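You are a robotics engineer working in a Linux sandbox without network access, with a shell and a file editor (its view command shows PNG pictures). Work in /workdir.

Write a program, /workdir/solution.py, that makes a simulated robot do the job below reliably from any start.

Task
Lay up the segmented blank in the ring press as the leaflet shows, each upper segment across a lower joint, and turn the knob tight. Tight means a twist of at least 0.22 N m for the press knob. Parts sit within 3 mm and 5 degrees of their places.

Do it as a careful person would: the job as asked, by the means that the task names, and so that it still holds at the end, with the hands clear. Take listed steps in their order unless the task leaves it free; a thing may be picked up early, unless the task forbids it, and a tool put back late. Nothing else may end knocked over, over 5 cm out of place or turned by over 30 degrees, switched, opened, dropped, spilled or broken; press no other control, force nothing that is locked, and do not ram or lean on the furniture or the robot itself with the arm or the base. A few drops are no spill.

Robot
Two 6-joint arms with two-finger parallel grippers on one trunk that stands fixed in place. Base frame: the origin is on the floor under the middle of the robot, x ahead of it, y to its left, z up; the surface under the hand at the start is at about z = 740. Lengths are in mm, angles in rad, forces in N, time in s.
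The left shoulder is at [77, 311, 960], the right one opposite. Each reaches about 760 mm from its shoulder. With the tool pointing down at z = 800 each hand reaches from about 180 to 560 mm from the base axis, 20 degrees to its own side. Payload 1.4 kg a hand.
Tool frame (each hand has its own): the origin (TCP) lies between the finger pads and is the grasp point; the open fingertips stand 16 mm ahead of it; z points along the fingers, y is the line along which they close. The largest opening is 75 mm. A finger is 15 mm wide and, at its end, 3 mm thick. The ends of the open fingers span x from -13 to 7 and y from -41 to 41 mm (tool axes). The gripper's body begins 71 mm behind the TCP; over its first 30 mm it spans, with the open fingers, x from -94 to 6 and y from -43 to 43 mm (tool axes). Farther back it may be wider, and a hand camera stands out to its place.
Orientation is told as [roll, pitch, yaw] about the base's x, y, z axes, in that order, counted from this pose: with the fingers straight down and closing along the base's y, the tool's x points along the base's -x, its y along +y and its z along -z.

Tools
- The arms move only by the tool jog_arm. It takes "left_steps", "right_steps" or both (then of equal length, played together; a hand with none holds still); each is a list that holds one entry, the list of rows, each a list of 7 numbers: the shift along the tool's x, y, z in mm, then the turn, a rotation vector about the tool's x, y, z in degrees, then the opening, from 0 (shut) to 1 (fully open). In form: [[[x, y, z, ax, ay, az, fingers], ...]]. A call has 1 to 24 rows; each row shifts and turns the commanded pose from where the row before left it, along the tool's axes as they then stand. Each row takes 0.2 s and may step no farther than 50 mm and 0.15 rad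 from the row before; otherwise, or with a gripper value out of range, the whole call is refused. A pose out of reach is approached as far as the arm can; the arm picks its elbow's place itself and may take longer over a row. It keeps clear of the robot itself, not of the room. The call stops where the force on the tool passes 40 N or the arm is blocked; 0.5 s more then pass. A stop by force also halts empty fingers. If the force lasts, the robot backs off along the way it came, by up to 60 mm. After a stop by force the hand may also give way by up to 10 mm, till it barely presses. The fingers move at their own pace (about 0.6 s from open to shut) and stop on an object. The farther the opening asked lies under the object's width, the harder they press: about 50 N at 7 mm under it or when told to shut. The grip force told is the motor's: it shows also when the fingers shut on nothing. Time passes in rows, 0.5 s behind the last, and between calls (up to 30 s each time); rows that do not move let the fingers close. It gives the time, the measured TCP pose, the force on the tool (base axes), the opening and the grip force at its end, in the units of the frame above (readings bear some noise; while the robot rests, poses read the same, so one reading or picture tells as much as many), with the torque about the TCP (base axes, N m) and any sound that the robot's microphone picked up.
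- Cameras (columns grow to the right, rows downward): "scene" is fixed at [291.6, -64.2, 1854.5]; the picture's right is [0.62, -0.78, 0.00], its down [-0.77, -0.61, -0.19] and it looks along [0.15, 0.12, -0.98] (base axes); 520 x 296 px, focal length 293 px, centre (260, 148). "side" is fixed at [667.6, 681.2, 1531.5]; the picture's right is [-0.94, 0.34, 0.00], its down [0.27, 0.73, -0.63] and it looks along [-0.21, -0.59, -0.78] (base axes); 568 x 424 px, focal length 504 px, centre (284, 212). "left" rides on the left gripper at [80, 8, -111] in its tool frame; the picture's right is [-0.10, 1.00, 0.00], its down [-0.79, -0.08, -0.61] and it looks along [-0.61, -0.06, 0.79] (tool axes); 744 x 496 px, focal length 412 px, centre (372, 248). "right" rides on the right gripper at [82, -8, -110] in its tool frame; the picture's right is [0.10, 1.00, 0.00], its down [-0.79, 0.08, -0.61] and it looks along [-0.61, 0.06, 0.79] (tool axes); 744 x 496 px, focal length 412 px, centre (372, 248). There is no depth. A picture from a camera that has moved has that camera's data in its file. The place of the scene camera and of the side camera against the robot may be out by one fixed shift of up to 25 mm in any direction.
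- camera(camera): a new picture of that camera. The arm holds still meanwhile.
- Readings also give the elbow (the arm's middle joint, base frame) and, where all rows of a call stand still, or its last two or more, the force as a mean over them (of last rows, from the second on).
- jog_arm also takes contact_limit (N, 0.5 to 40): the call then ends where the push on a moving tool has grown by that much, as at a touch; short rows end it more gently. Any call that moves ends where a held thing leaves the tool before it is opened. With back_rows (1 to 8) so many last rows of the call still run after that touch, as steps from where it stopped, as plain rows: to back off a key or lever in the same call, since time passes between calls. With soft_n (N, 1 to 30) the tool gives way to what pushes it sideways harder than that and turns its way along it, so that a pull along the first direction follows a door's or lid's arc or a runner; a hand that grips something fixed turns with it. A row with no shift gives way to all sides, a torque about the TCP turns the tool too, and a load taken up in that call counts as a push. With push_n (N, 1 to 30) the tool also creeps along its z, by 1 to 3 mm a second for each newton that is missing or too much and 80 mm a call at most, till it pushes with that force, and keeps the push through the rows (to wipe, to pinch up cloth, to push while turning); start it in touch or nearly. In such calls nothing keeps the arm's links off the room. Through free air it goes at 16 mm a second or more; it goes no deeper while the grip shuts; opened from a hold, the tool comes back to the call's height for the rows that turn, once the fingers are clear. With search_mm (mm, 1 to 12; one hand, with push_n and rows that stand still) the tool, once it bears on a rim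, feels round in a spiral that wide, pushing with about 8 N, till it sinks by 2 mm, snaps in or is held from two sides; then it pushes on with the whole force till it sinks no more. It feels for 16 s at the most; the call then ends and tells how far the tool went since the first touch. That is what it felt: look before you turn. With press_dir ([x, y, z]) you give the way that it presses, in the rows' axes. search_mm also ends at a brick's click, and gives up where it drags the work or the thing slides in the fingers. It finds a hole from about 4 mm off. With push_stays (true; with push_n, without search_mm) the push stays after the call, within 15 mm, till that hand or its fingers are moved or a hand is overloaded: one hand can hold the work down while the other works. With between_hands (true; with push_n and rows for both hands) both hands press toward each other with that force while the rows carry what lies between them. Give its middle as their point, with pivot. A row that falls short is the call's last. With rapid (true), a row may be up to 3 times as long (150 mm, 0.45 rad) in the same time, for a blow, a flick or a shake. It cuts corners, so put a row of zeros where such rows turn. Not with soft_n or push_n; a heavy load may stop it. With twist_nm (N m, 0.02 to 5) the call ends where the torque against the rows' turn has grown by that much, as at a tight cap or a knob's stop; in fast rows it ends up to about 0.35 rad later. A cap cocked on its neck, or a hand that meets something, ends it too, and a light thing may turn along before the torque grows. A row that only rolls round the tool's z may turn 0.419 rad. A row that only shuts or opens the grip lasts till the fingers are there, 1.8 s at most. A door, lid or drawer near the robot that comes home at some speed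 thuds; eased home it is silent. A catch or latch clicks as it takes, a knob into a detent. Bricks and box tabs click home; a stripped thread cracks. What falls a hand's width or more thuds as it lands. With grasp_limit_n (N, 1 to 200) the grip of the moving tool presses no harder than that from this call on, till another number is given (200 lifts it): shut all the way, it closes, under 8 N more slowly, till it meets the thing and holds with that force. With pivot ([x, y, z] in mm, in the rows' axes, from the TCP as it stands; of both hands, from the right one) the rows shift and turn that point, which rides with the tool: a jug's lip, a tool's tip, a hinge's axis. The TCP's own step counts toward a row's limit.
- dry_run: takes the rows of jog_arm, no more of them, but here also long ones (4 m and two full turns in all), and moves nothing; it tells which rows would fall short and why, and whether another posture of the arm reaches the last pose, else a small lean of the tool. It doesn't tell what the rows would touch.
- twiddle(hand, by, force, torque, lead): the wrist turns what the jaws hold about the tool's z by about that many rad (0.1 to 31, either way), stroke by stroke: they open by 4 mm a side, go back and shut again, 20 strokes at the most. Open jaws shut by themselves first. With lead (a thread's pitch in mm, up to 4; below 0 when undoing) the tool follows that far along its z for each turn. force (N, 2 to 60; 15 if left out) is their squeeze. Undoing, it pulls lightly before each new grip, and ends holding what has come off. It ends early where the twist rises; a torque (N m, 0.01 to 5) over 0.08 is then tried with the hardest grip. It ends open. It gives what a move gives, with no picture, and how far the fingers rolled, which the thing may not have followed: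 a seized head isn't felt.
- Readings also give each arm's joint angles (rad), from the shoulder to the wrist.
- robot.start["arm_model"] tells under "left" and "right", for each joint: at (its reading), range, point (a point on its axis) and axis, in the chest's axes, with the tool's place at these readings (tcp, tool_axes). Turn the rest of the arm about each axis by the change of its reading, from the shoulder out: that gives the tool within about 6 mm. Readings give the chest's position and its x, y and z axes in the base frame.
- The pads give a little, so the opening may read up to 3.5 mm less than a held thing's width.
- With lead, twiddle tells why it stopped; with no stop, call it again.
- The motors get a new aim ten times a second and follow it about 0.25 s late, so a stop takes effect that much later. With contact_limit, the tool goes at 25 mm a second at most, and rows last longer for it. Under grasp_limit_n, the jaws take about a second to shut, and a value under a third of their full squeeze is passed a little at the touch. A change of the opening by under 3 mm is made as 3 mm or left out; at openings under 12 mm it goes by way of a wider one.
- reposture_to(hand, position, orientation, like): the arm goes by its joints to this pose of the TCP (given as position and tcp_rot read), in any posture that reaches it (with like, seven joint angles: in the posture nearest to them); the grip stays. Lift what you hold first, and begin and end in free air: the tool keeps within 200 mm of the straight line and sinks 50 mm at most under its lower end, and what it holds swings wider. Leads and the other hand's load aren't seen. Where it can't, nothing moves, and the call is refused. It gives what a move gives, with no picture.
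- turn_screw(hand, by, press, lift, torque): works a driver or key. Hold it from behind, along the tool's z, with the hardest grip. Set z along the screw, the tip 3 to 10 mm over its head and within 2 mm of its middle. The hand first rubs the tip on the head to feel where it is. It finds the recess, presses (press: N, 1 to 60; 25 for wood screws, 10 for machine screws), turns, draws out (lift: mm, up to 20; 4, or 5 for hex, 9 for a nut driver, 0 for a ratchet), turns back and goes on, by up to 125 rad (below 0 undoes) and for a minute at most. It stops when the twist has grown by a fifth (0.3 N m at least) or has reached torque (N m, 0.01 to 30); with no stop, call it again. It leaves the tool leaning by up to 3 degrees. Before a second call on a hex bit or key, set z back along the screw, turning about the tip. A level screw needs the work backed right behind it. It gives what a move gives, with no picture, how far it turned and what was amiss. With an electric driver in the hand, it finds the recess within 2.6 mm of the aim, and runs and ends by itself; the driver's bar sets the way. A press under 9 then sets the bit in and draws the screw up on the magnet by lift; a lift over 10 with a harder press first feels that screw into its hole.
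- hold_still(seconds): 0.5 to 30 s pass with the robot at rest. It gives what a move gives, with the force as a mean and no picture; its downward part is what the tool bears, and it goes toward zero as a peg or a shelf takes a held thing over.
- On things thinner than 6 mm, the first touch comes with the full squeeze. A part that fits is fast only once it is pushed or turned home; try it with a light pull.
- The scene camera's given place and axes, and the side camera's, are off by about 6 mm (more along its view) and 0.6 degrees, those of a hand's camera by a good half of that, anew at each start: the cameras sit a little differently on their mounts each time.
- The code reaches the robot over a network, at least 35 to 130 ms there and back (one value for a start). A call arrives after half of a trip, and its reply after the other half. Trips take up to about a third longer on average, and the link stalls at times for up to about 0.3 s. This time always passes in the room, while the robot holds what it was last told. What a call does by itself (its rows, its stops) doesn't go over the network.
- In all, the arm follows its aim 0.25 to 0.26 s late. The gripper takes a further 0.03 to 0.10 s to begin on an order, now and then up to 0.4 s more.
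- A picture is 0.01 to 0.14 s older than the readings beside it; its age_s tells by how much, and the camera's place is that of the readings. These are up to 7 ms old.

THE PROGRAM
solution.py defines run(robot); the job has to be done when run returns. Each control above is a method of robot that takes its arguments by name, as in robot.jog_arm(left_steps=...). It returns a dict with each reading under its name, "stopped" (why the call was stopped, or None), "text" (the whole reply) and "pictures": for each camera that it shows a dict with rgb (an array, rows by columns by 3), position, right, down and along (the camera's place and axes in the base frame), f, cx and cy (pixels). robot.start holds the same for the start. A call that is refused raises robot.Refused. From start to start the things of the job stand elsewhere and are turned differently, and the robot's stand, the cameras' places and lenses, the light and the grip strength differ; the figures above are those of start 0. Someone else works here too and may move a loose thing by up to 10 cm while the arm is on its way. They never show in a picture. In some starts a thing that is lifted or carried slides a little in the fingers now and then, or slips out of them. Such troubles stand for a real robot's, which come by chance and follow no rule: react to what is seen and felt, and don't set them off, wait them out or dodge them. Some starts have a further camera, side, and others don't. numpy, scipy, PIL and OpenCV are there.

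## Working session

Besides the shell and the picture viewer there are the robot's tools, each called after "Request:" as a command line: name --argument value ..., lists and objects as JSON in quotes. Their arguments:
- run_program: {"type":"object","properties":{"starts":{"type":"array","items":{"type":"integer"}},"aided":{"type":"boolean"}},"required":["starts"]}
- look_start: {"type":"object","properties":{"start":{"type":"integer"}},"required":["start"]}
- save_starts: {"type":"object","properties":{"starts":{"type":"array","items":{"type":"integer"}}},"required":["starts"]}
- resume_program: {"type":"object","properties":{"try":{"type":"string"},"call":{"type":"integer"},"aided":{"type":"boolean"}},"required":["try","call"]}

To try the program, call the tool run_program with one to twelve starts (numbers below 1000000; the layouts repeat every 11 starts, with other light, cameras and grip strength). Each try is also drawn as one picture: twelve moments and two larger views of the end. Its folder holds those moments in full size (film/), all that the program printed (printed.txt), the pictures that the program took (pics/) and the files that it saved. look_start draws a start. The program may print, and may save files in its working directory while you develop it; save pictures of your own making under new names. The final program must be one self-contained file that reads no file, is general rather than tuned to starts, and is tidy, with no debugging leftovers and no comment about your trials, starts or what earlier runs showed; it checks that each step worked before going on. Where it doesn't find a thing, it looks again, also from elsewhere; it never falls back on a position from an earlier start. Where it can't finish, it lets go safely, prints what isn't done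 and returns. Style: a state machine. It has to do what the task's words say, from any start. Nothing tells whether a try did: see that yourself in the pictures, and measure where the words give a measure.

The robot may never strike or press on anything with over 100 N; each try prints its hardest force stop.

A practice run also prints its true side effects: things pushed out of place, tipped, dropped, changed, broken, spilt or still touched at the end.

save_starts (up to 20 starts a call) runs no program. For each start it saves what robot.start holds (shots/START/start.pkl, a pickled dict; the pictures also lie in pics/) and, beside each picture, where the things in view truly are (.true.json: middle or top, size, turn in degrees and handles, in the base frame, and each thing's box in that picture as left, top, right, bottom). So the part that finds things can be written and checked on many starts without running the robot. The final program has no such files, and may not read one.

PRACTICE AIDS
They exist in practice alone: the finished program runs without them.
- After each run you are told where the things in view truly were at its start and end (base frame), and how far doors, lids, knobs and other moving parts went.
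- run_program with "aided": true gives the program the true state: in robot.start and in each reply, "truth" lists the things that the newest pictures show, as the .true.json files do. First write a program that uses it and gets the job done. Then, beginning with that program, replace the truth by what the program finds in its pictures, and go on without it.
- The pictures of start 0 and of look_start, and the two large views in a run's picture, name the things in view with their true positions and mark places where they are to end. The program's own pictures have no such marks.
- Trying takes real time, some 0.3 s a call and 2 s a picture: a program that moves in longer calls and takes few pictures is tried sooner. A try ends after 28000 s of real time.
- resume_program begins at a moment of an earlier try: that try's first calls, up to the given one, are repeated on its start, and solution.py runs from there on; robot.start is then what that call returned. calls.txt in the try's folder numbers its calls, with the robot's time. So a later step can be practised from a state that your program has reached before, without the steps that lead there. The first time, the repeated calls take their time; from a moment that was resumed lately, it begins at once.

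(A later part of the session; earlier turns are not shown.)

```bash
cd /workdir; sed -n 298,346p src/skills.py; cat src/job.py
```

```text
    TWIST, MOST_STROKES = 0.3, 36

    def tool_for(self, arm, T):
        """The pose of the tool that puts the held thing at the pose T in the press's frame."""
        return self.scene.press.T @ T @ inv(arm.in_hand)

    def sight_over_press(self, arm, reach=6):
        """Finds the held thing and the press in one picture of the hand's own camera."""
        view = self.scene.look(arm)
        self.sight_held(arm, view)
        self.refit(view, self.scene.press, reach)

    def hold_at(self, arm, T, slack, sight, height=0.0, looks=5):
        """Brings the held thing by sight to a pose in the press's frame, or to a height from which to land there."""
        scene = self.scene
        for left in range(looks, -1, -1):
            sight(arm)
            goal, weights = arm.above(self.tool_for(arm, T), height), arm.weights((scene.press.T @ T)[:3, :3], slack, height > 0)
            misses = weights @ arm.twist(arm.T, goal)
            LOG("hold", difference(scene.press.T @ T, arm.held.T), misses.round(1).tolist())
            if np.abs(misses).max() < 1.15 or not left:
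                return
            if (goal - arm.T)[2, 3] > 1.4 * slack[2]:
                arm.line(lifted(goal, 2), 7)
            arm.settle(goal, weights)

    def touch_down(self, arm, T):
        """Sets the held segment down on the lower ring near the pose T, again if it is off along the ring."""
        for attempt in range(3):
            if attempt:
                arm.line(lifted(arm.T, 7), 5)
            self.hold_at(arm, T, (0.6, 1.5, 2.0, 2.0, 1.5, 1.8), self.sight_over_press, 5.5)
            arm.land(self.tool_for(arm, T)[2, 3])
            self.sight_over_press(arm)
            miss = difference(self.scene.press.T @ T, arm.held.T)
            LOG("landed", miss)
            if abs(miss[0]) < 1.0 + 0.4 * attempt and abs(miss[1]) < 3.0 and miss[2] < 2.4:
                return

    def draw_in(self, arm, T):
        """Closes the fingers lightly once more on the segment they have let go, which draws it in to the pose T."""
        scene = self.scene
        for left in range(4, -1, -1):
            goal = lifted(self.tool_for(arm, T), 1.5)
            weights = arm.weights((scene.press.T @ T)[:3, :3], (2.0, 0.5, 2.5, 2.5, 4.0, 1.1))
            LOG("draw in", (weights @ arm.twist(arm.T, goal)).round(1).tolist())
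            if np.abs(weights @ arm.twist(arm.T, goal)).max() < 1.15 or not left:
                break
            arm.settle(goal, weights)


# --------------------------------------------------------------------------- the job

class Job:
    """The state machine: each state does its part and returns the next state, or None at the end."""
    MOST_STATES, MOST_FAILURES, MOST_SEARCHES = 500, 12, 27

    def __init__(self, worker):
        self.worker, self.scene = worker, worker.scene
        self.planner = Planner(self.scene)
        self.transfer, self.press_goal = None, None
        self.inspected, self.tight, self.undone = set(), False, "the work took too many steps"
        self.calibrations = self.searches = self.troubles_in_a_row = 0
        self.spot = np.array([570, 0, MAT_Z])

    def run(self, state):
        for _ in range(self.MOST_STATES):
            if state is None:
                break
            try:
                LOG("state", state.__name__)
                state = state()
                self.troubles_in_a_row = 0
            except Trouble as trouble:
                LOG("TROUBLE", trouble)
                self.troubles_in_a_row += 1
                state = self.recover if self.troubles_in_a_row < 6 else self.give_up(trouble)
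            if STOP(self): break  # dev
        self.finish()

    def give_up(self, why):
        self.undone = why

    def calibrate(self):
        self.calibrations += 1
        if self.worker.calibrate() or self.calibrations > 3:
            return self.survey if self.scene.press is not None else self.give_up("the press was not found")
        return self.calibrate

    def survey(self):
        self.worker.survey()
        LOG("FOUND", len(self.scene.things), [k.name for k in self.scene.missing()])
        return self.choose

    def search(self):
        """Looks on the press, or where the table has been seen least."""
        self.searches += 1
        if self.searches % 3 == 0:
            self.worker.look_over_press(self.scene.arms[self.searches % 2])
        else:
            self.worker.look_over(self.scene.least_seen(self.spot), vary=1.0)
        LOG("SEARCH", [k.name for k in self.scene.missing()])
        return self.choose

    def choose(self):
        """Decides what has to be done next."""
        save(self.worker, self)  # dev
        scene, planner = self.scene, self.planner
        self.transfer, seats = None, scene.next_seats()
        if not seats:
            return self.tighten
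        for thing in [scene.press, *scene.things]:
            if thing.failures > self.MOST_FAILURES:
                return self.give_up(f"the {thing.kind.name} could not be handled")
        kind = seats[0].kind
        things = [t for t in scene.loose if t.kind is kind]
        if not scene.missing():
            self.searches = 0
        elif self.searches < (self.MOST_SEARCHES // 3 if things else self.MOST_SEARCHES):
            return self.search
        if not things:
            return self.give_up(f"no further {kind.name} was found")
        if scene.strays:
            stray = max(scene.strays, key=lambda t: t.p[2] - 5 * t.failures)
            return self.bring([stray], scene.seats_for(stray, seats))
        if kind in (MAPLE, PADAUK, TOP_PLATE) and kind not in self.inspected and not any(t.kind is kind for t in scene.laid):
            return self.inspect
        if self.press_goal is None and planner.press_ease(scene.press.T[None])[0] < 15 - 2 * scene.press.failures:
            self.press_goal = planner.working_pose()
        if self.press_goal is not None:
            blockers = planner.blockers(self.press_goal)
            return self.shift_aside(blockers[0]) if blockers else self.draw_press
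        for thing in scene.loose:
            if thing.failures < self.MOST_FAILURES / 2 and (not thing.upright or planner.handiness(thing) < 0.3):
                return self.shift_aside(thing)
        return self.bring(things, seats)

    def bring(self, things, seats):
        """Has one of the things laid in one of the seats, or else put where it can be taken from."""
        ready = [t for t in things if seats and t.kind is seats[0].kind and t.upright]
        self.transfer = self.planner.direct(ready, seats) if ready else None
        if self.transfer is not None:
            return self.pick
        return self.shift_aside(min(things, key=lambda t: norm(t.p - self.scene.press.p) + 100 * t.failures))

    def staging(self, thing, begun=None):
        scene = self.scene
        seats = next(step for step in [scene.next_seats(), *map(scene.open_seats, LEAFLET)] if step and step[0].kind is thing.kind)
        return self.planner.staging(thing, seats, scene.press.T if self.press_goal is None else self.press_goal, begun)

    def shift_aside(self, thing):
        """Has the thing put on a free spot, or raked if it cannot be grasped."""
        thing.failures += 0.5
        self.transfer = self.staging(thing)
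        if self.transfer is not None:
            return self.pick
        self.transfer, self.spot = Transfer(thing), thing.p
        if thing in self.scene.strays and self.scene.press.failures < self.MOST_FAILURES / 3:
            self.scene.press.failures += 1
            raise Trouble(f"the {thing.kind.name} on the press cannot be grasped")
        return self.rake

    def pick(self):
        transfer = self.transfer
        self.spot = transfer.thing.p
        LOG("pick", transfer.thing.kind.name[:3], transfer.thing.p.round(), transfer.arm.name, transfer.grasp, transfer.seat and SEATS.index(transfer.seat))
        self.worker.pick(transfer.arm, transfer.thing, transfer.grasp)
        if transfer.seat is None:
            return self.put_down
        return {TOP_PLATE: self.lay_plate, STAR_KNOB: self.start_knob}.get(transfer.thing.kind, self.lay_segment)

    def put_down(self):
        transfer = self.transfer
        self.spot, goal = transfer.T[:3, 3], transfer.T @ transfer.grasps.T[transfer.grasp]
        if transfer.T[2, 2] > 0.8:
            self.worker.put_down(transfer.arm, goal, transfer.T @ transfer.in_stance)
        else:
            self.worker.tip_over(transfer.arm, goal, transfer.T[:3, 2])
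            self.worker.look_over(self.spot, 40)
            LOG("TIPPED", *[(t.p - self.spot, round(tilt_of(t.T) / DEG)) for t in self.scene.loose if norm(t.p - self.spot) < 60])
        LOG("STAGED", transfer.thing.kind.name[:3], transfer.thing.p.round())
        return self.choose

    def lay_segment(self):
        self.inspected.clear()
        self.spot = self.scene.press.p
        self.worker.lay_segment(self.transfer.arm, self.transfer.seat)
        return self.choose

    def inspect(self):
        if self.worker.inspect(max(t.seat.layer for t in self.scene.laid)):
            self.inspected.add(self.scene.next_seats()[0].kind)
        return self.choose

    def lay_plate(self):
        arm, seat = self.transfer.arm, self.transfer.seat
        self.spot = self.scene.press.p
        self.worker.lay_plate(arm, seat, self.planner.best_turn(arm, seat))
        return self.choose

    def start_knob(self):
        arm, seat = self.transfer.arm, self.transfer.seat
        start, length, _ = self.planner.swing(arm, inv(arm.in_hand), seat.travel + 22)
        if not length:
            raise Trouble("the knob is held in a way that does not reach the rod")
        self.spot = self.scene.press.p
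        self.worker.start_knob(arm, seat, start, length)
        return self.choose

    def tighten(self):
        knob = self.scene.the(STAR_KNOB)
        self.transfer, self.spot = Transfer(knob), self.scene.press.p
        arm, G, start, length = self.planner.knob_stroke()
        if not length or knob.failures > self.MOST_FAILURES:
            return self.give_up("the knob could not be turned")
        self.tight = self.worker.tighten(arm, G, start, length)
        LOG("TIGHT", self.tight)
        PROBE(self, arm, G, start)  # dev
        return None if self.tight else self.give_up("the knob does not get tight")

    def rake(self):
        thing = self.transfer.thing
        plan = self.planner.rake(thing)
        if plan is None:
            raise Trouble(f"the {thing.kind.name} is out of reach")
        before = thing.p  # dev
        LOG("RAKE", thing.kind.name[:3], thing.p.round(), round(tilt_of(thing.T) / DEG), plan[0].name, plan[2][:2].round(), round(tilt_of(plan[1]) / DEG))
        self.worker.rake(thing, *plan)
        self.worker.look_over(thing.p, 30, vary=0.5)
        LOG("  NOW", *[(t.p - before, round(tilt_of(t.T) / DEG)) for t in self.scene.loose if t.kind is thing.kind and norm(t.p - thing.p) < 80])
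        return self.choose

    def draw_press(self):
        self.transfer, self.press_goal = self.planner.rod_grasp(self.press_goal), None
        self.spot = self.scene.press.p
        self.scene.press.failures += 1
        if self.transfer is None:
            raise Trouble("the press is out of reach")
        self.worker.draw_press(self.transfer.arm, self.transfer.grasp, self.transfer.T)
        return self.choose

    def recover(self):
        """After any trouble: frees the hands and looks again at the press and at the place of the trouble."""
        scene, worker, transfer = self.scene, self.worker, self.transfer
        if scene.press is None:
            return self.calibrate
        if transfer is not None:
            transfer.thing.failures += 1
        for arm in scene.arms:
            if arm.held is not None and arm.width < 12:
                LOG("LOST", arm.held.kind.name)
                scene.forget([arm.held])
                self.spot, arm.held = arm.T[:3, 3] * (1, 1, 0) + MAT_Z * UP, None
                scene.unseen[:] = 1.0
            worker.clear(arm)
        if transfer is not None and transfer.arm is not None and transfer.arm.held is not None:
            if self.staging(transfer.thing, transfer) is None:
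                return self.give_up(f"there is no room to put the {transfer.thing.kind.name} down")
            return self.put_back
        return self.look_again

    def put_back(self):
        self.put_down()
        return self.look_again

    def look_again(self):
        scene = self.scene
        self.transfer, self.searches = None, 0
        self.inspected.clear()
        scene.forget(scene.strays)
        if norm((self.spot - scene.press.p)[:2]) > 90:
            self.worker.look_over(self.spot, 35, vary=1.0)
        self.worker.look_over_press(scene.arms[self.worker.random.integers(2)])
        return self.choose

    def finish(self):
        """Takes the hands away, empty, and tells what is not done."""
        for arm in self.scene.arms:
            try:
                self.worker.clear(arm)
                if arm.held is not None:
                    self.worker.set_aside(arm)
                self.worker.park(arm)
            except Trouble as trouble:
                print(f"The {arm.name} hand is not clear: {trouble}.")
        if not self.tight:
            left = [seat.kind.name for step in LEAFLET for seat in self.scene.open_seats(step)]
            print(f"Not done: {self.undone}. Not laid: {', '.join(left) or 'nothing'}. The knob is not known to be tight.")
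```

```bash
cd /workdir; cat src/arm.py src/shapes.py src/grasp.py
```

```text
# --------------------------------------------------------------------------- arms

class Trouble(Exception):
    """A step did not go as planned; the job looks again and goes on."""


class Stopped(Trouble):
    """The robot ended a move early."""


def camera_pose(picture):
    R = np.c_[picture["right"], picture["down"], picture["along"]]
    return pose(rot(rotvec(R)), picture["position"])


class Arm:
    """One arm with its hand. Poses are true ones: the readings put right by the calibrated errors."""
    MOUNTS = {"left": ((-28.45, -31.38, 91.77), (80.5, 7.9, -110.2)),
              "right": ((-30.59, -27.73, 81.12), (80.5, -7.9, -110.2))}
    OPEN = 75.0
    # What the readings miss: six joint offsets and the wrist's sag (degrees), and the shift of the arm's base (mm).
    USUAL_ERRORS = np.array([0, 0, 0, 0, 0, -1.0, 0.9, 0, 0, 0])
    ERROR_SPREAD = np.array([0.5, 1.4, 1.2, 2.0, 1.3, 2.2, 0.4, 6.0, 1.6, 1.0])
    # Per joint: the lead that overcomes friction in a steady move, and the threshold, gain
    # and scatter of its answer to a pulse of one row.
    LEAD = np.array([0.33, 1.35, 0.8, 0.7, 0.55, 0.55]) * DEG
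    THRESHOLD = np.array([[0.88, 2.55, 1.4, 1.05, 1.1, 0.87], [0.85, 2.12, 0.95, 0.95, 1.1, 0.87]]) * DEG
    GAIN = np.array([0.62, 0.62, 0.7, 0.52, 0.48, 0.52])
    SCATTER = np.array([0.1, 0.2, 0.24, 0.17, 0.09, 0.09]) * DEG
    SUBSETS = np.array(list(itertools.product((0.0, 1.0), repeat=6)))[1:]

    def __init__(self, robot, name):
        self.robot, self.name = robot, name
        self.side = 1 if name == "left" else -1
        self.told, self.kin = Kinematics(self.side), Kinematics(self.side)
        turn, place = self.MOUNTS[name]
        self.nominal_mount = self.mount = pose(rot(np.array(turn) * DEG), place)
        self.set_errors(self.USUAL_ERRORS)
        self.held, self.in_hand = None, None
        self.lead = np.array([self.LEAD, self.LEAD])
        self.threshold = self.THRESHOLD.copy()
        self.read(robot.start)
        self.command, self.opening = self.reading, self.OPEN
        self.told_mount = inv(self.reading) @ camera_pose(robot.start["pictures"][name])

    def set_errors(self, errors):
        self.errors = errors
        self.kin.base = self.told.base + errors[7:]

    def bend(self, q):
        """How far the true joints are ahead of their readings."""
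        return (self.errors[:6] + np.sin(q[..., 1:4].sum(-1))[..., None] * self.errors[6] * np.eye(6)[3]) * DEG

    def ease(self, q):
        return np.minimum(self.kin.ease(q), self.kin.ease(q - self.bend(q)))

    @property
    def q(self):
        return self.joints + self.bend(self.joints)

    @property
    def T(self):
        return self.kin.forward(self.q)

    def read(self, reply):
        roll, pitch, yaw = reply[self.name + "_tcp_rot"]
        R = about(2, yaw) @ about(1, pitch) @ about(0, roll) @ TOOL_DOWN
        self.width = reply[self.name + "_grip_width"]
        self.moment = np.array(reply[self.name + "_moment"])
        self.angles = list(reply[self.name + "_joint angles"])
        self.locate(pose(R, reply[self.name + "_position"]), self.told.from_reading(self.angles))

    def locate(self, reading, q):
        """Finds the joints, near q, that go with a reading of the tool's pose."""
        weights = np.repeat([0.009, 1.5], 3)
        A = np.r_[self.told.jacobian(q) * weights[:, None], np.eye(6)]
        b = np.r_[self.twist(self.told.forward(q), reading) * weights, np.zeros(6)]
        self.reading, self.joints = reading, q + np.linalg.lstsq(A, b, rcond=None)[0]

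    def picture(self):
        picture = self.robot.camera(camera=self.name)["pictures"][self.name]
        self.locate(camera_pose(picture) @ inv(self.told_mount), self.joints)
        return picture

    @staticmethod
    def twist(T, goal):
        return np.r_[goal[:3, 3] - T[:3, 3], rotvec(goal[:3, :3] @ T[:3, :3].T)]

    def play(self, aims, opening=None, **options):
        """Sends the joint aims, one a row, and raises Stopped if the robot stops early."""
        if opening is not None:
            self.opening = float(np.clip(opening, 0.0, self.OPEN))
        stretch = 3.0 if options.get("rapid") else 1.0
        aims, rows = np.array(aims), []
        aims = aims - self.bend(aims - self.bend(aims))
        for goal in self.told.forward(np.clip(aims, self.told.LOW, self.told.HIGH)):
            whole = difference(self.command, goal)
            parts = int(max(norm(whole[:3]) / 49.0, norm(whole[3:]) / 0.148) / stretch) + 1
            for left in range(parts, 0, -1):
                step = difference(self.command, goal) / left
                rows.append([*step[:3].tolist(), *(step[3:] / DEG).tolist(), self.opening / self.OPEN])
                self.command = nudged(self.command, step)
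        for i in range(0, len(rows), 24):
            reply = self.robot.jog_arm(**{self.name + "_steps": [rows[i:i + 24]]}, **options)
            self.read(reply)
            if reply["stopped"]:
                self.command = self.reading
                if "now the measured one" not in reply["stopped"]:
                    self.regain()
                raise Stopped(f"the {self.name} arm stopped: {reply['stopped']}")

    def regain(self):
        """Makes the present pose the commanded one; the robot changes its command at stops and at its limits."""
        reading = self.reading
        angles = Rotation.from_matrix(reading[:3, :3] @ TOOL_DOWN).as_euler("xyz")
        with contextlib.suppress(self.robot.Refused):
            self.read(self.robot.reposture_to(hand=self.name, position=reading[:3, 3].tolist(),
                                              orientation=angles.tolist(), like=self.angles))
            self.command = reading

    def grip(self, opening):
        """Sets the fingers to the opening (mm) with the arm at rest."""
        self.play([self.q] * 3, opening)

    def paced(self, knots, step):
        """Joints for the rows of a move through the knots that starts and ends gently, step mm a row at most."""
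        fine = np.concatenate([np.linspace(a, b, 8, endpoint=False) for a, b in zip(knots, knots[1:])] + [knots[-1:]])
        T = self.kin.forward(fine)
        lengths = np.maximum(norm(np.diff(T[:, :3, 3], axis=0)), 330 * np.abs(np.diff(fine, axis=0)).max(1))
        travelled = np.r_[0, np.cumsum(lengths + 1e-6)]
        n = int(travelled[-1] / step + 2.5)
        pace = np.minimum(np.minimum(np.arange(n) + 1, n - np.arange(n)) * 0.4, 1.0)
        at = np.cumsum(pace) / pace.sum() * travelled[-1]
        return np.stack([np.interp(at, travelled, column) for column in fine.T], 1)

    def follow(self, waypoints, step=40.0, opening=None, corners=False, **options):
        """Moves through the joint waypoints, slowly if they are corners, leading each joint by its friction."""
        knots = np.array([self.q, *waypoints])
        legs = [leg for leg in zip(knots, knots[1:]) if corners and np.abs(leg[1] - leg[0]).max() > 0.3 * DEG]
        path = np.concatenate([self.paced(np.array(leg), step) for leg in legs or [knots]])
        moves = np.diff(path, axis=0, prepend=[self.q])
        ways = np.sign(moves) * (np.abs(moves) > 0.03 * DEG) * (np.ptp(knots, axis=0) > 0.2 * DEG)
        aims = path + ways * np.where(ways > 0, self.lead[1], self.lead[0])
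        self.play([*aims, aims[-1], aims[-1], path[-1]], opening, **options)
        for j in np.flatnonzero(np.abs(moves[-3:].sum(0)) * np.abs(ways[-1]) > 1.0 * DEG):
            way = int(ways[-1, j] > 0)
            learnt = self.lead[way, j] + 0.25 * (path[-1, j] - self.q[j]) * ways[-1, j]
            self.lead[way, j] = np.clip(learnt, 0.3 * self.LEAD[j], 1.8 * self.LEAD[j])

    def trace(self, poses, step=10.0, **options):
        """Moves the tool through the poses."""
        qs = self.kin.inverse(np.array(poses))
        if self.ease(qs).min() < 0.5:
            raise Trouble(f"the {self.name} arm does not reach that far")
        self.follow(qs, step, **options)

    def line(self, goal, step=10.0):
        """Moves the tool straight to the pose."""
        start = self.T
        whole = difference(start, goal)
        n = int(norm(whole[:3]) / 15) + 1
        self.trace([nudged(start, whole * i / n) for i in range(1, n + 1)], step)

    def weights(self, axes, slack, landing=False):
        """Turns a twist into multiples of the slack (mm, degrees) along and about the axes.

        For a landing, what counts is the twist that is left once the shoulder alone has put the height right.
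        """
        shear = np.eye(6)
        if landing:
            arc = self.kin.jacobian(self.q)[:, 1]
            shear[:, 2] = np.where(shear[:, 2], 1.0, -arc / arc[2])
        return np.kron(np.eye(2), axes.T) @ shear / (np.array(slack) * np.repeat([1.0, DEG], 3))[:, None]

    def settle(self, goal, weights, tries=3):
        """Taps the joints towards the goal till the weighted miss is small."""
        for _ in range(tries):
            miss = weights @ self.twist(self.T, goal)
            if np.abs(miss).max() < 1.0:
                return
            self.tap(self.best_steps(miss, weights @ self.kin.jacobian(self.q)))

    def shoulder_step(self, rise):
        """The step of the shoulder alone that raises the tool by that much."""
        return np.eye(6)[1] * rise / self.kin.jacobian(self.q)[2, 1]

    def above(self, goal, height):
        """The pose from which the shoulder alone lowers the tool to the goal."""
        q = self.kin.inverse(goal) + self.shoulder_step(height)
        if self.ease(q) < 0.5:
            raise Trouble(f"the {self.name} arm does not reach that far")
        return self.kin.forward(q)

    def land(self, level, tries=4):
        """Lowers the tool gently, by the shoulder alone, to the level or onto what is there."""
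        for more in range(tries):
            height = self.T[2, 3] - level
            if height < 0.6:
                return
            self.tap(self.shoulder_step(-min(height, 4.5) - 0.8 - 0.5 * more), learn=False)

    def best_steps(self, miss, J):
        """Joint steps that leave the least miss, given that every joint that moves adds scatter."""
        effect = (J * J).sum(0)
        A = J * self.SUBSETS[:, None, :]
        At = np.swapaxes(A, 1, 2)
        steps = np.linalg.solve(At @ A + np.diag(0.02 * effect), (At @ miss)[..., None])[..., 0]
        scatter = self.SUBSETS * self.SCATTER ** 2 + 0.02 * steps ** 2
        left = miss - steps @ J.T
        return steps[(norm(left) ** 2 + scatter @ effect + 10.0 * (np.abs(left).max(1) > 0.8)).argmin()]

    def tap(self, steps, learn=True):
        """Moves joints by small steps: a pulse for the finest ones, a held lead for the others."""
        before, ways, joints = self.q, np.sign(steps), np.arange(6)
        up = (steps > 0).astype(int)
        held = np.abs(steps) > 0.8 * DEG
        pulse = ways * (self.threshold[up, joints] + np.abs(steps) / self.GAIN)
        lead = np.where(held, steps + ways * self.lead[up, joints], 0.0)
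        aims = [lead] * (3 * held.any()) + [np.where(held, lead, pulse), steps]
        self.play(before + np.array(aims), rapid=True)
        gone = (self.q - before) * ways
        for j in np.flatnonzero((ways != 0) & ~held & learn):
            short = (abs(steps[j]) - gone[j]) / self.GAIN[j]
            learnt = self.threshold[up[j], j] + 0.45 * short
            self.threshold[up[j], j] = np.clip(learnt, 0.4 * self.THRESHOLD[0, j], 1.8 * self.THRESHOLD[0, j])


# --------------------------------------------------------------------------- the things of the job

TABLE_Z, MAT_Z = 740.0, 749.0
MAT_HALF = np.array([152.0, 398.0])
FLOOR, BED, RIM, ROD_TOP = 11.0, 11.7, 17.0, 94.0
RING_RADIUS, THICK, WIDE, LONG = 52.0, 22.0, 28.0, 54.25
PLATE_TOP, PITCH = 29.0, 1.25
MITRE = 22.5 * DEG


def octagon(apothem, z):
    return circle(apothem / math.cos(MITRE), 8, z, MITRE)


def press_shape():
    """Origin under the rod; x points at the middle of a side."""
    outer, trough, island = octagon(88.0, RIM), octagon(66.75, RIM), octagon(37.25, RIM)
    solids = [prism(outer, 0, FLOOR), prism(island, FLOOR - 1, RIM), prism(circle(4.0, 10, 0), FLOOR, ROD_TOP)]
    solids += [prism(np.r_[a, b], FLOOR - 1, RIM) for a, b in zip(loop(outer), loop(trough))]
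    edges = [loop(outer), loop(trough), loop(island), loop(at_height(outer, 0)), loop(at_height(trough, FLOOR)),
             loop(at_height(island, FLOOR)), np.stack([outer, at_height(outer, 0)], 1), loop(circle(3.3, 8, ROD_TOP))]
    return Shape(solids, edges, [(0, 0, 4.0, RIM + 2, ROD_TOP - 7)])


def segment_shape(bevels, bevel=0.8):
    """Origin in the middle; x runs along the ring and y outwards. Only close views show both edges of the bevels."""
    def face(inset, z):
        y = np.array([1, 1, -1, -1]) * (WIDE / 2 - inset)
        half = LONG / 2 - inset / math.cos(MITRE) + (y - WIDE / 2) * math.tan(MITRE)
        return np.c_[half * [1, -1, -1, 1], y, np.full(4, z)]

    sides = [face(0, THICK / 2 - bevel), face(0, bevel - THICK / 2)]
    flats = [face(bevel if bevels else 3.0, z) for z in (THICK / 2, -THICK / 2)]
    return Shape([Solid(np.concatenate(sides + flats))], [*map(loop, sides + flats * bevels), np.stack(sides, 1)])


def plate_shape(radius=66.0, thick=6.9, hub=18.3, top=PLATE_TOP):
    """Origin in the middle of the underside."""
    disc, boss = circle(radius, 40, 0), circle(hub, 24, 0)
    edges = [loop(disc), loop(circle(radius - 0.3, 40, thick - 0.3)), loop(at_height(boss, thick)),
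             loop(circle(hub - 0.4, 24, top - 0.4)), loop(circle(4.6, 12, top - 0.5))]
    return Shape([prism(disc, 0, thick - 0.6), prism(boss, thick - 1, top - 0.8)], edges,
                 [(0, 0, hub, thick + 1, top - 2), (0, 0, radius, 1, thick - 1)])


def knob_shape(mean=18.95, wave=1.8, low=6.7, top=19.1, boss=7.5):
    """Origin under the brass boss; x points at a lobe."""
    def star(inset, z):
        rim = circle(1.0, 60, 0)
        return at_height(rim * (mean - inset + wave * np.cos(np.arange(60) * math.pi / 5))[:, None], z)

    body = star(0.5, 0)
    bars = [prism(body[(np.r_[-3:4, 27:34] + 10 * k) % 60], low + 0.4, top - 0.4) for k in range(3)]
    lobes = [(x, y, 4.5, low + 1.5, top - 1.5) for x, y, _ in circle(mean + wave - 4.5, 6, 0)]
    return Shape(bars + [prism(circle(mean - wave - 0.5, 12, 0), low + 0.4, top - 0.4), prism(circle(boss, 16, 0), 0, low + 1)],
                 [loop(star(0.4, top - 0.4)), loop(star(0.4, low + 0.4)), loop(circle(boss, 16, 0))],
                 lobes + [(0, 0, boss, 0.5, low - 0.5)])


PRESS, PLATE, KNOB = press_shape(), plate_shape(), knob_shape()
SEGMENT, HELD_SEGMENT = segment_shape(False), segment_shape(True)
FULL_PRESS = PRESS.solids + [prism(octagon(68.0, 0), FLOOR, BED + 2 * THICK)]


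# --------------------------------------------------------------------------- the hand, in its tool frame

def finger(side, sections):
    """A piece of a shut finger through sections (z, x of its back, thickness)."""
    return Solid([(x, side * y, z) for z, back, thick in sections for x in (back, 6.5) for y in (0, thick)])


FINGERS = {side: [finger(side, ((16, -6.5, 3), (-11, -30, 7.3))),
                  finger(side, ((-11, -30, 7.3), (-49, -66, 23), (-57, -88, 25), (-68, -88, 25)))] for side in (1, -1)}
PALM = [box((-94, 7), (-44, 44), (-105, -66)), box((-6, 7), (-40, 40), (-68, -56)),
        box((-80, -8), (-36, 36), (-215, -105))]
CAMERA = {side: [box((66, 101), (8 * side - 15, 8 * side + 15), (-136, -101)),
                 box((-8, 70), (8 * side - 5, 8 * side + 5), (-126, -114))] for side in (1, -1)}


def hand_bodies(T, width):
    """The parts of the hand that its camera sees."""
    return [(PALM[:2], T, 1.5)] + [(FINGERS[s], T @ shift((0, s * width / 2, 0)), 1.0) for s in (1, -1)]


def whole_hand(side, T, width):
    return hand_bodies(T, width) + [(PALM[2:] + CAMERA[side], T, 1.5)]


def finger_outline(width):
    """The edges of the open fingers that stand out against the room."""
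    marks = np.array([(5.71, 0.27, 17.76), (-6.98, -0.47, 14.82), (-48.45, 1.98, -31.71),
                      (6.55, 2.66, 15.92), (6.59, 7.37, -10.69), (6.86, 22.89, -48.5)]) + [0, width / 2, 0]
    ends = marks[[(0, 1), (1, 2), (3, 4), (4, 5), (0, 3)], :]
    ends = ends + (ends[:, ::-1] - ends) * 0.08
    return Shape([], [ends, ends * [1, -1, 1]])


# --------------------------------------------------------------------------- ways to hold things

SPARE, TIPPING_SPARE, KNOB_OPENING = 16.0, 8.0, 64.0
TILTS = (-30, -20, -10, 0, 10, 20, 27, 33, 39, 45)


class Grasps:
    """Tool poses in a thing's frame, each with the thing's width between the fingers and a merit.

    A hold is (centre, height of the fingertips, heading, width, merit); the tool may be tilted in each.
    """

    def __init__(self, holds):
        entries = [(self.tool_at(centre, tips, heading, tilt), width, merit - abs(tilt - 15) / 150)
                   for centre, tips, heading, width, merit in holds for tilt in TILTS]
        self.T, self.width, self.merit = (np.array(column) for column in zip(*entries))
        self.opening = self.width + SPARE

    @staticmethod
    def tool_at(centre, tips, heading, tilt):
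        T = tool_pose((0, 0, 0), heading, tilt)
        pad, corners = apply(T, (0, 0, 9)), apply(T, [(-6.5, 0, 16), (6.5, 0, 16)])
        return shift((centre[0] - pad[0], centre[1] - pad[1], tips - corners[:, 2].min())) @ T


SEGMENT_GRASPS = Grasps([((0, 0), -3, heading, WIDE, 1.0) for heading in (0, 180)] +
                        [((-3.95 * end, 4.43), -3, heading * end, 50.0, 0.7) for end in (1, -1) for heading in (67.5, -112.5)])
EDGEWISE_GRASPS = Grasps([((0, 0), tips, heading, THICK, 0.8 + tips / 20) for tips in (1, 4) for heading in (0, 180)])
PLATE_GRASPS = Grasps([((0, 0), 13, heading, 36.6, 1.0) for heading in range(0, 360, 15)])
KNOB_GRASPS = Grasps([((0, 0), 5, heading, 37.0, 1.0) for heading in range(0, 360, 60)] +
                     [((0, 0), 7, heading, 41.5, 0.5) for heading in range(30, 360, 60)])
ROD_GRASPS = Grasps([((0, 0), tips, heading, 8.0, 1 - tips / 200) for tips in (24, 42, 64) for heading in range(0, 360, 20)])
```

```bash
cd /workdir; cat src/scene.py
```

```text
# --------------------------------------------------------------------------- what stands where

class Kind:
    """A sort of thing: shape, grasps, colour, number, the radii of its patch in a picture, and the ways it lies."""

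    def __init__(self, name, shape, grasps, material, number, radii, yaws, sides=()):
        self.name, self.shape, self.grasps = name, shape, grasps
        self.material, self.number, self.radii = material, number, radii
        self.upright = about(2, np.array(yaws) * DEG)
        self.rests = np.concatenate([self.upright] + [about(2, np.array(turns) * DEG) @ R for R, turns in sides])


SEGMENT_SIDES = [(about(0, -90 * DEG), range(0, 180, 15)), (about(0, 90 * DEG), range(0, 180, 15)),
                 (about(1, 90 * DEG) @ about(2, MITRE), range(0, 360, 20))]
SEGMENT_ASKEW = np.concatenate([about(2, np.arange(0, 360, 20) * DEG) @ about(1, math.acos(1 - k / 50)) @ about(2, 2.4 * k)
                                for k in range(51)])
WALNUT = Kind("walnut segment", SEGMENT, SEGMENT_GRASPS, "walnut", 8, (7.5, 30), range(0, 360, 15), SEGMENT_SIDES)
MAPLE = Kind("maple segment", SEGMENT, SEGMENT_GRASPS, "pale", 4, (6.5, 26), range(0, 360, 15), SEGMENT_SIDES)
PADAUK = Kind("padauk segment", SEGMENT, SEGMENT_GRASPS, "padauk", 4, (6.5, 30), range(0, 360, 15), SEGMENT_SIDES)
TOP_PLATE = Kind("plate", PLATE, PLATE_GRASPS, "pale", 1, (18, 75), [0])
STAR_KNOB = Kind("knob", KNOB, KNOB_GRASPS, "black", 1, (7, 26), range(0, 60, 15),
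                 [(about(0, 27 * DEG), range(0, 360, 30))])
RING_PRESS = Kind("press", PRESS, ROD_GRASPS, "pale", 1, (24, 100), (0, 22))
PARTS = [TOP_PLATE, PADAUK, WALNUT, MAPLE, STAR_KNOB]


class Seat:
    """The place of a part in the press's frame, and how far it is under the rod's end; layers count from the trough up."""

    def __init__(self, kind, layer, degrees=0.0):
        self.kind, self.layer = kind, layer
        if kind.shape is SEGMENT:
            self.T = pose(about(2, degrees * DEG)) @ pose(about(2, -90 * DEG), (RING_RADIUS, 0, BED + THICK * (layer + 0.5)))
        else:
            self.T = shift((BED + 2 * THICK + PLATE_TOP * (layer - 2)) * UP)
        self.travel = ROD_TOP - self.T[2, 3]

    def near(self, along=0.0, out=0.0, up=0.0, tip=0.0, end=0.0):
        """A pose beside the seat, with the outer edge raised by tip and the right end lowered by end (degrees)."""
        return self.T @ pose(about(0, tip * DEG) @ about(1, end * DEG), (along, out, up))

    def adjoins(self, other):
        return other is not self and other.layer == self.layer and norm(other.T[:3, 3] - self.T[:3, 3]) < 45


# The leaflet's steps; angles count anticlockwise from the side of the press that is farthest from the robot.
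LEAFLET = [[Seat(WALNUT, 0, 0)], [Seat(WALNUT, 0, a) for a in (45, 90, 135)],
           [Seat(WALNUT, 0, a) for a in (180, 225, 270, 315)],
           [Seat(MAPLE, 1, 22.5 + a) for a in (0, 90, 180, 270)],
           [Seat(PADAUK, 1, 67.5 + a) for a in (0, 90, 180, 270)],
           [Seat(TOP_PLATE, 2)], [Seat(STAR_KNOB, 3)]]


class Thing:
    """A thing with its pose, the trust in that pose, and its seat in the press once it is laid."""

    def __init__(self, kind, T, trust=0.0):
        self.kind, self.shape, self.T, self.trust = kind, kind.shape, T, trust
        self.seat = None
        self.failures = 0

    @property
    def p(self):
        return self.T[:3, 3]

    @property
    def body(self):
        return self.shape.solids, self.T, 0.5

    @property
    def upright(self):
        return self.T[2, 2] > 0.8

    @property
    def grasps(self):
        return EDGEWISE_GRASPS if self.shape is SEGMENT and not self.upright else self.kind.grasps

    @property
    def stance(self):
        """The frame of its grasps: a segment is taken by its faces if it lies on edge, and level if it leans in the press."""
        if self.grasps is EDGEWISE_GRASPS:
            across = self.T[:3, 2]
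            along = unit(np.cross(across, UP))
            return pose(np.c_[along, across, np.cross(along, across)], self.p)
        if self.shape is SEGMENT and self.p[2] > MAT_Z + 18 and self.T[2, 2] > 0.93:
            return pose(about(2, yaw_of(self.T)), self.p)
        return self.T

    @property
    def in_stance(self):
        """Its pose in that frame once the fingers have squared it up."""
        return inv(self.stance) @ self.T if self.grasps is EDGEWISE_GRASPS else np.eye(4)


class Scene:
    """The arms, the press with what is laid in it, the loose parts and the furniture around them."""

    def __init__(self, robot):
        self.arms = [Arm(robot, "left"), Arm(robot, "right")]
        self.press, self.things, self.first_sighting = None, [], None
        self.home = pose(WORLD, (570, 0, MAT_Z))
        self.given = self.home
        self.grid = np.mgrid[250:751:25, -550:551:25, 0:1].reshape(3, -1).T.astype(float)
        self.unseen = np.ones(len(self.grid))

    @property
    def spots(self):
        """Points all over the part of the table where things may lie."""
        return self.grid + (0, self.home[1, 3], MAT_Z + 10)

    @property
    def loose(self):
        held = [arm.held for arm in self.arms]
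        return [t for t in self.things if t.seat is None and t not in held]

    @property
    def laid(self):
        return [t for t in self.things if t.seat is not None]

    @property
    def strays(self):
        """The things that lie on the press, but not in a seat."""
        return [t for t in self.loose if norm((t.p - self.press.p)[:2]) < 92]

    def open_seats(self, seats):
        taken = [t.seat for t in self.things]
        return [seat for seat in seats if seat not in taken]

    def next_seats(self):
        """The seats that may be filled now; the lower ring grows from its ends, so that only its last gap is tight."""
        seats = next(filter(None, map(self.open_seats, LEAFLET)), [])
        return [s for s in seats if s.layer == 0 and any(s.adjoins(t.seat) for t in self.laid)] or seats

    def seats_for(self, stray, seats):
        """Of the seats, the one that is nearest to the stray, unless another stray is in its way."""
        places = np.array([apply(self.press.T, seat.T[:3, 3]) for seat in seats])
        nearest = norm(places - stray.p).argmin()
        return [] if any(norm(t.p - places[nearest]) < 34 for t in self.strays if t is not stray) else [seats[nearest]]

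    def forget(self, things):
        self.things = [t for t in self.things if t not in things]

    def the(self, kind):
        return next(t for t in self.things if t.kind is kind)

    def other(self, arm):
        return self.arms[arm is self.arms[0]]

    def on_mat(self, pts, margin=0.0):
        return (np.abs(pts[..., :2] - self.home[:2, 3]) < MAT_HALF - margin).all(-1)

    def ground(self, pts):
        return np.where(self.on_mat(pts), MAT_Z, TABLE_Z)

    def bodies(self, *left_out):
        return [t.body for t in [self.press] + self.things if t is not None and t not in left_out]

    def view(self, arm, picture):
        other = self.other(arm)
        return View(picture, arm.T @ arm.mount, hand_bodies(arm.T, arm.width) + whole_hand(other.side, other.T, other.width))

    def look(self, arm):
        return self.view(arm, arm.picture())

    def move_press(self, T):
        for thing in self.laid:
            thing.T = rigid(T @ inv(self.press.T) @ thing.T)
        self.press.T = rigid(T)

    def sight_press(self, view):
        """The best fit of the press, sought where it was and at the broad pale patches of the view."""
        others, best = self.bodies(self.press), Fit(self.home)
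        for start in self.press_guesses(view):
            middle = start[:3, 3]
            ray, reach = unit(middle - view.eye), int(32 * view.scale_at(middle))
            turns = [rot(ray * roll * DEG) @ about(2, yaw * DEG) for roll in (0, -4, 4) for yaw in (0, -7, 7)]
            guesses = [pose(R @ start[:3, :3], middle + ray * depth) for R in turns for depth in (0, -14, 14)]
            fit = search(view, PRESS, guesses, reach, (30, 30, 20, 4, 4, 8), others, keep=5)
            for _ in range(2):
                if 0.3 < fit.quality < 0.76:
                    guesses = [shift(ray * depth) @ fit.T for depth in (0, -4, 4, -9, 9)]
                    fit = search(view, PRESS, guesses, reach // 3, (30, 30, 20, 4, 4, 8), others, keep=5)
            best = max(best, fit, key=lambda fit: fit.quality)
            if best.quality > 0.7:
                break
        return best

    def press_guesses(self, view):
        if self.press is not None:
            yield from self.press.T @ pose(RING_PRESS.rests)
        colours = self.colours(view)
        for spot in colours.patches(RING_PRESS.material, colours.free, RING_PRESS.radii)[:3]:
            yield from pose(RING_PRESS.rests, (*spot[:2], MAT_Z))

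    def colours(self, view):
        return Colours(view, self.on_mat, self.on_table)

    def on_table(self, pts):
        x, y = pts[..., 0] - self.home[0, 3], np.abs(pts[..., 1] - self.home[1, 3])
        return (x > -380) & (x < 192) & (y < 600)

    def may_lie(self, pts):
        """Whether the points are on the table and off the boards at its sides."""
        boards = (pts[..., 0] > self.home[0, 3] - 75) & (np.abs(pts[..., 1] - self.home[1, 3]) > 452)
        return self.on_table(pts) & ~boards

    def in_sight(self, view, thing):
        """The share of a thing that the view should show."""
        return view.sees(apply(thing.T, thing.shape.corners), self.bodies(thing)).mean()

    def hover(self, shape, T):
        """How far above the mat or the table a shape is."""
        pts = apply(T, shape.dots)
        return (pts[..., 2] - self.ground(pts)).min(-1)

    def lying(self, kind, spot):
        """The poses in which the kind may lie at the spot, leaning ones too at the mat's edge."""
        turns, beyond = [kind.rests], np.abs(spot[:2] - self.home[:2, 3]) - MAT_HALF
        if abs(beyond.max()) < kind.shape.radius:
            outward = WORLD[beyond.argmax()] * np.sign(spot - self.home[:3, 3])
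            turns += [rot(np.cross(UP, outward) * lean * DEG) @ kind.upright for lean in (12, 23)]
        T = pose(np.concatenate(turns), spot)
        return shift(-self.hover(kind.shape, T)[:, None] * UP) @ T

    def identify(self, colours, open_pixels, kind, spot, others):
        """The best fit of the kind to the patch of colour at the spot."""
        view, shape, best = colours.view, kind.shape, Fit(None)
        for T in colours.matches(kind.material, open_pixels, shape, self.lying(kind, spot))[:8]:
            ray = T[:3, 3] - view.eye
            T = shift(-ray / ray[2] * self.hover(shape, T)) @ T
            fit = refine(view, shape, T, (9, 9, 1.2, 3, 3, 15), others, reaches=(9, 7, 5, 4, 3, 2.2, 1.6, 1.6))
            fit.quality *= min(1.0, fit.seen / 0.65) / (1 + (self.hover(shape, fit.T) / 12) ** 2)
            if fit.quality > best.quality:
                inside, around = colours.shares(kind.material, open_pixels, (shape.solids, fit.T, 0))
                fit.quality *= min(1.0, inside / 0.55) * min(1.0, 1.3 - around)
                best = max(best, fit, key=lambda fit: fit.quality)
        return best

    def detect_seated(self, colours):
        """The segments that lie in or near the seats that are next to be filled."""
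        view, fixed, found = colours.view, self.bodies(*self.strays), []
        open_pixels = colours.free & ~view.mask([t.body for t in self.laid if t.seat.layer], 2)
        for seat in next(filter(None, map(self.open_seats, LEAFLET[:5])), []):
            guesses = [self.press.T @ turned(seat.near(up=up), turn) for up in (0, 4) for turn in (0, -10, 10)]
            if colours.shares(seat.kind.material, open_pixels, (SEGMENT.solids, guesses[0], 0))[0] > 0.5:
                fit = search(view, SEGMENT, guesses, int(8 * view.scale_at(self.press.p)), (6, 6, 3, 8, 8, 10), fixed)
                if fit.quality * min(1.0, fit.seen / 0.55) > 0.55:
                    found.append(Thing(seat.kind, fit.T, fit.quality))
        return found

    def detect(self, colours):
        """The loose things that a view shows."""
        view, found = colours.view, self.detect_seated(colours)
        fixed = self.bodies(*self.loose)
        for kind in PARTS:
            bodies = fixed + [thing.body for thing in found]
            open_pixels = colours.free & ~view.mask(bodies, 4)
            for spot in colours.patches(kind.material, open_pixels, kind.radii)[:12]:
                if open_pixels[tuple(np.round(view.project(spot)).astype(int)[::-1])]:
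                    fit = self.identify(colours, open_pixels, kind, spot, bodies)
                    if fit.quality > 0.48 and self.may_lie(fit.T[:3, 3]) and self.gap(kind.shape, fit.T, fixed) > -7:
                        found.append(Thing(kind, fit.T, fit.quality - norm(spot - view.eye) / 2500))
                        bodies = bodies + [found[-1].body]
                        open_pixels = open_pixels & ~view.mask(bodies[-1:], 4)
        return found

    def detect_askew(self, colours, kind):
        """A segment of the kind that lies anyhow, on the press or against other things; or None."""
        view, known = colours.view, self.bodies()
        alike = view.mask([t.body for t in self.things if t.kind.material == kind.material], 3)
        coloured = colours.masks[kind.material] & ~alike
        if kind.material == RING_PRESS.material:
            coloured &= ~colours.plain(view.mask([self.press.body], 3) & ~view.mask(self.bodies(self.press)))
            open_pixels = colours.free & (coloured | ~view.mask(known, 3))
        else:
            open_pixels = colours.free & (coloured | ~view.mask(self.bodies(self.press), 3))
        best = Fit(None)
        for spot in colours.patches(kind.material, open_pixels, (4.5, 30))[:3]:
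            ray = (spot - view.eye) / (spot - view.eye)[2]
            poses = colours.matches(kind.material, open_pixels, SEGMENT, pose(SEGMENT_ASKEW, spot + 14 * ray))[:70]
            guesses = [shift(rise * (T[:3, 3] - view.eye) / (T[2, 3] - view.eye[2])) @ T for T in poses for rise in (-12, 0, 14, 30)]
            guesses = [T for T in guesses if -7 < self.gap(SEGMENT, T, known) < 9]
            if guesses:
                fit = search(view, SEGMENT, guesses, 7, (10, 10, 10, 12, 12, 12), known, keep=14)
                fit = max(fit, refine(view, SEGMENT, fit.T, (10, 10, 10, 12, 12, 12), known), key=lambda fit: fit.quality)
                inside = colours.shares(kind.material, open_pixels, (SEGMENT.solids, fit.T, 0))[0]
                fit.quality *= min(1.0, fit.seen / 0.55) * min(1.0, inside / 0.6)
                fit.quality /= 1 + (self.gap(SEGMENT, fit.T, known) / 14) ** 2
                best = max(best, fit, key=lambda fit: fit.quality)
        if best.quality < 0.5 or not self.may_lie(best.T[:3, 3]):
            return None
        return Thing(kind, best.T if best.T[2, 2] > 0 else best.T @ pose(about(1, math.pi)), best.quality - 0.15)

    def gap(self, shape, T, bodies):
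        """How far a shape is from the ground or the nearest of the bodies; below zero if it reaches into one."""
        pts = apply(T, shape.dots)
        near = [(s, inv(B)) for solids, B, _ in bodies if norm(B[:3, 3] - T[:3, 3]) < 150 for s in solids]
        return min([self.hover(shape, T)] + [s.distance(apply(back, pts)).min() for s, back in near])

    def take_stock(self, view, thorough=False):
        """Brings the loose things up to date with a view: better poses, new things and things that are gone."""
        colours = self.colours(view)
        around = self.spots[:, None] + circle(28, 4, 0)
        shown = view.sees(around.reshape(-1, 3), [self.press.body]).reshape(-1, 4).all(1)
        self.unseen *= np.where(shown, np.clip((norm(self.spots - view.eye) - 330) / 300, 0.1, 1.0), 1.0)
        for thing in self.loose:
            if norm(thing.p - view.eye) < 500 and self.in_sight(view, thing) > 0.7:
                if colours.shares(thing.kind.material, colours.free, thing.body)[0] < 0.25:
                    self.things.remove(thing)
        for new in self.detect(colours):
            old = [t for t in self.loose if norm(t.p - new.p) < (25 if t.kind is new.kind else 15)]
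            if all(t.trust < new.trust for t in old):
                new.failures = max([t.failures for t in old], default=0)
                self.things = [t for t in self.things if t not in old] + [new]
        for kind in PARTS:
            while sum(t.kind is kind for t in self.things) > kind.number:
                self.things.remove(min((t for t in self.loose if t.kind is kind), key=lambda t: t.trust))
        for kind in self.missing():
            if thorough and kind.shape is SEGMENT:
                self.things += filter(None, [self.detect_askew(colours, kind)])

    def least_seen(self, near):
        """The spot around which the most table has not been seen well, spots near the given one coming first."""
        spots = self.spots
        wanted = self.unseen * (norm(spots - self.press.p) > 90) * self.may_lie(spots)
        close = norm(spots[:, None] - spots) < 90
        best = (close @ wanted / (250 + norm(spots - near))).argmax()
        self.unseen[close[best]] *= 0.5
        return spots[best]

    def missing(self):
        return [kind for kind in PARTS if sum(t.kind is kind for t in self.things) < kind.number]


def find_mount(arm, picture):
    """The true place of the hand's camera, from the outline of the open fingers."""
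    view = View(picture, arm.nominal_mount)
    guesses = [shift(arm.nominal_mount[:3, 2] * depth) for depth in (-8, -4, 0, 4, 8)]
    fit = search(view, finger_outline(arm.width), guesses, 24, (4, 4, 4, 0.3, 0.3, 0.3))
    return Fit(inv(fit.T) @ arm.nominal_mount, fit.quality)


def squared_up(T, yaw=0.0):
    """Of the eight poses in which the press looks the same, the one that is turned most nearly by the yaw."""
    return T @ pose(about(2, wrap(yaw_of(T) - yaw, 2 * MITRE) + yaw - yaw_of(T)))


def calibrate(arms, sightings):
    """Sets the arms' errors so that all sightings (arm, joints, press in the camera's frame) agree.

    Returns the pose of the press and how far (mm) each sighting still is from it.
    """
    def press_at(x):
        return pose(about(2, x[22] * DEG), (x[20], x[21], MAT_Z))

    def residuals(x):
        for arm, scores in zip(arms, x[:20].reshape(2, 10)):
            arm.set_errors(arm.USUAL_ERRORS + scores * arm.ERROR_SPREAD)
        misses = [difference(press_at(x), arm.kin.forward(joints + arm.bend(joints)) @ arm.mount @ seen)
                  for arm, joints, seen in sightings]
        return np.r_[(np.array(misses) / [1.0, 1.0, 0.7, 0.22 * DEG, 0.22 * DEG, 0.35 * DEG]).ravel(), x[:20]]

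    arm, joints, seen = sightings[0]
    first = arm.kin.forward(joints) @ arm.mount @ seen
    best = least_squares(residuals, np.r_[np.zeros(20), first[:2, 3], yaw_of(first) / DEG], loss="soft_l1", f_scale=2.0)
    return press_at(best.x), norm(residuals(best.x)[:-20].reshape(-1, 6)[:, :3])
```

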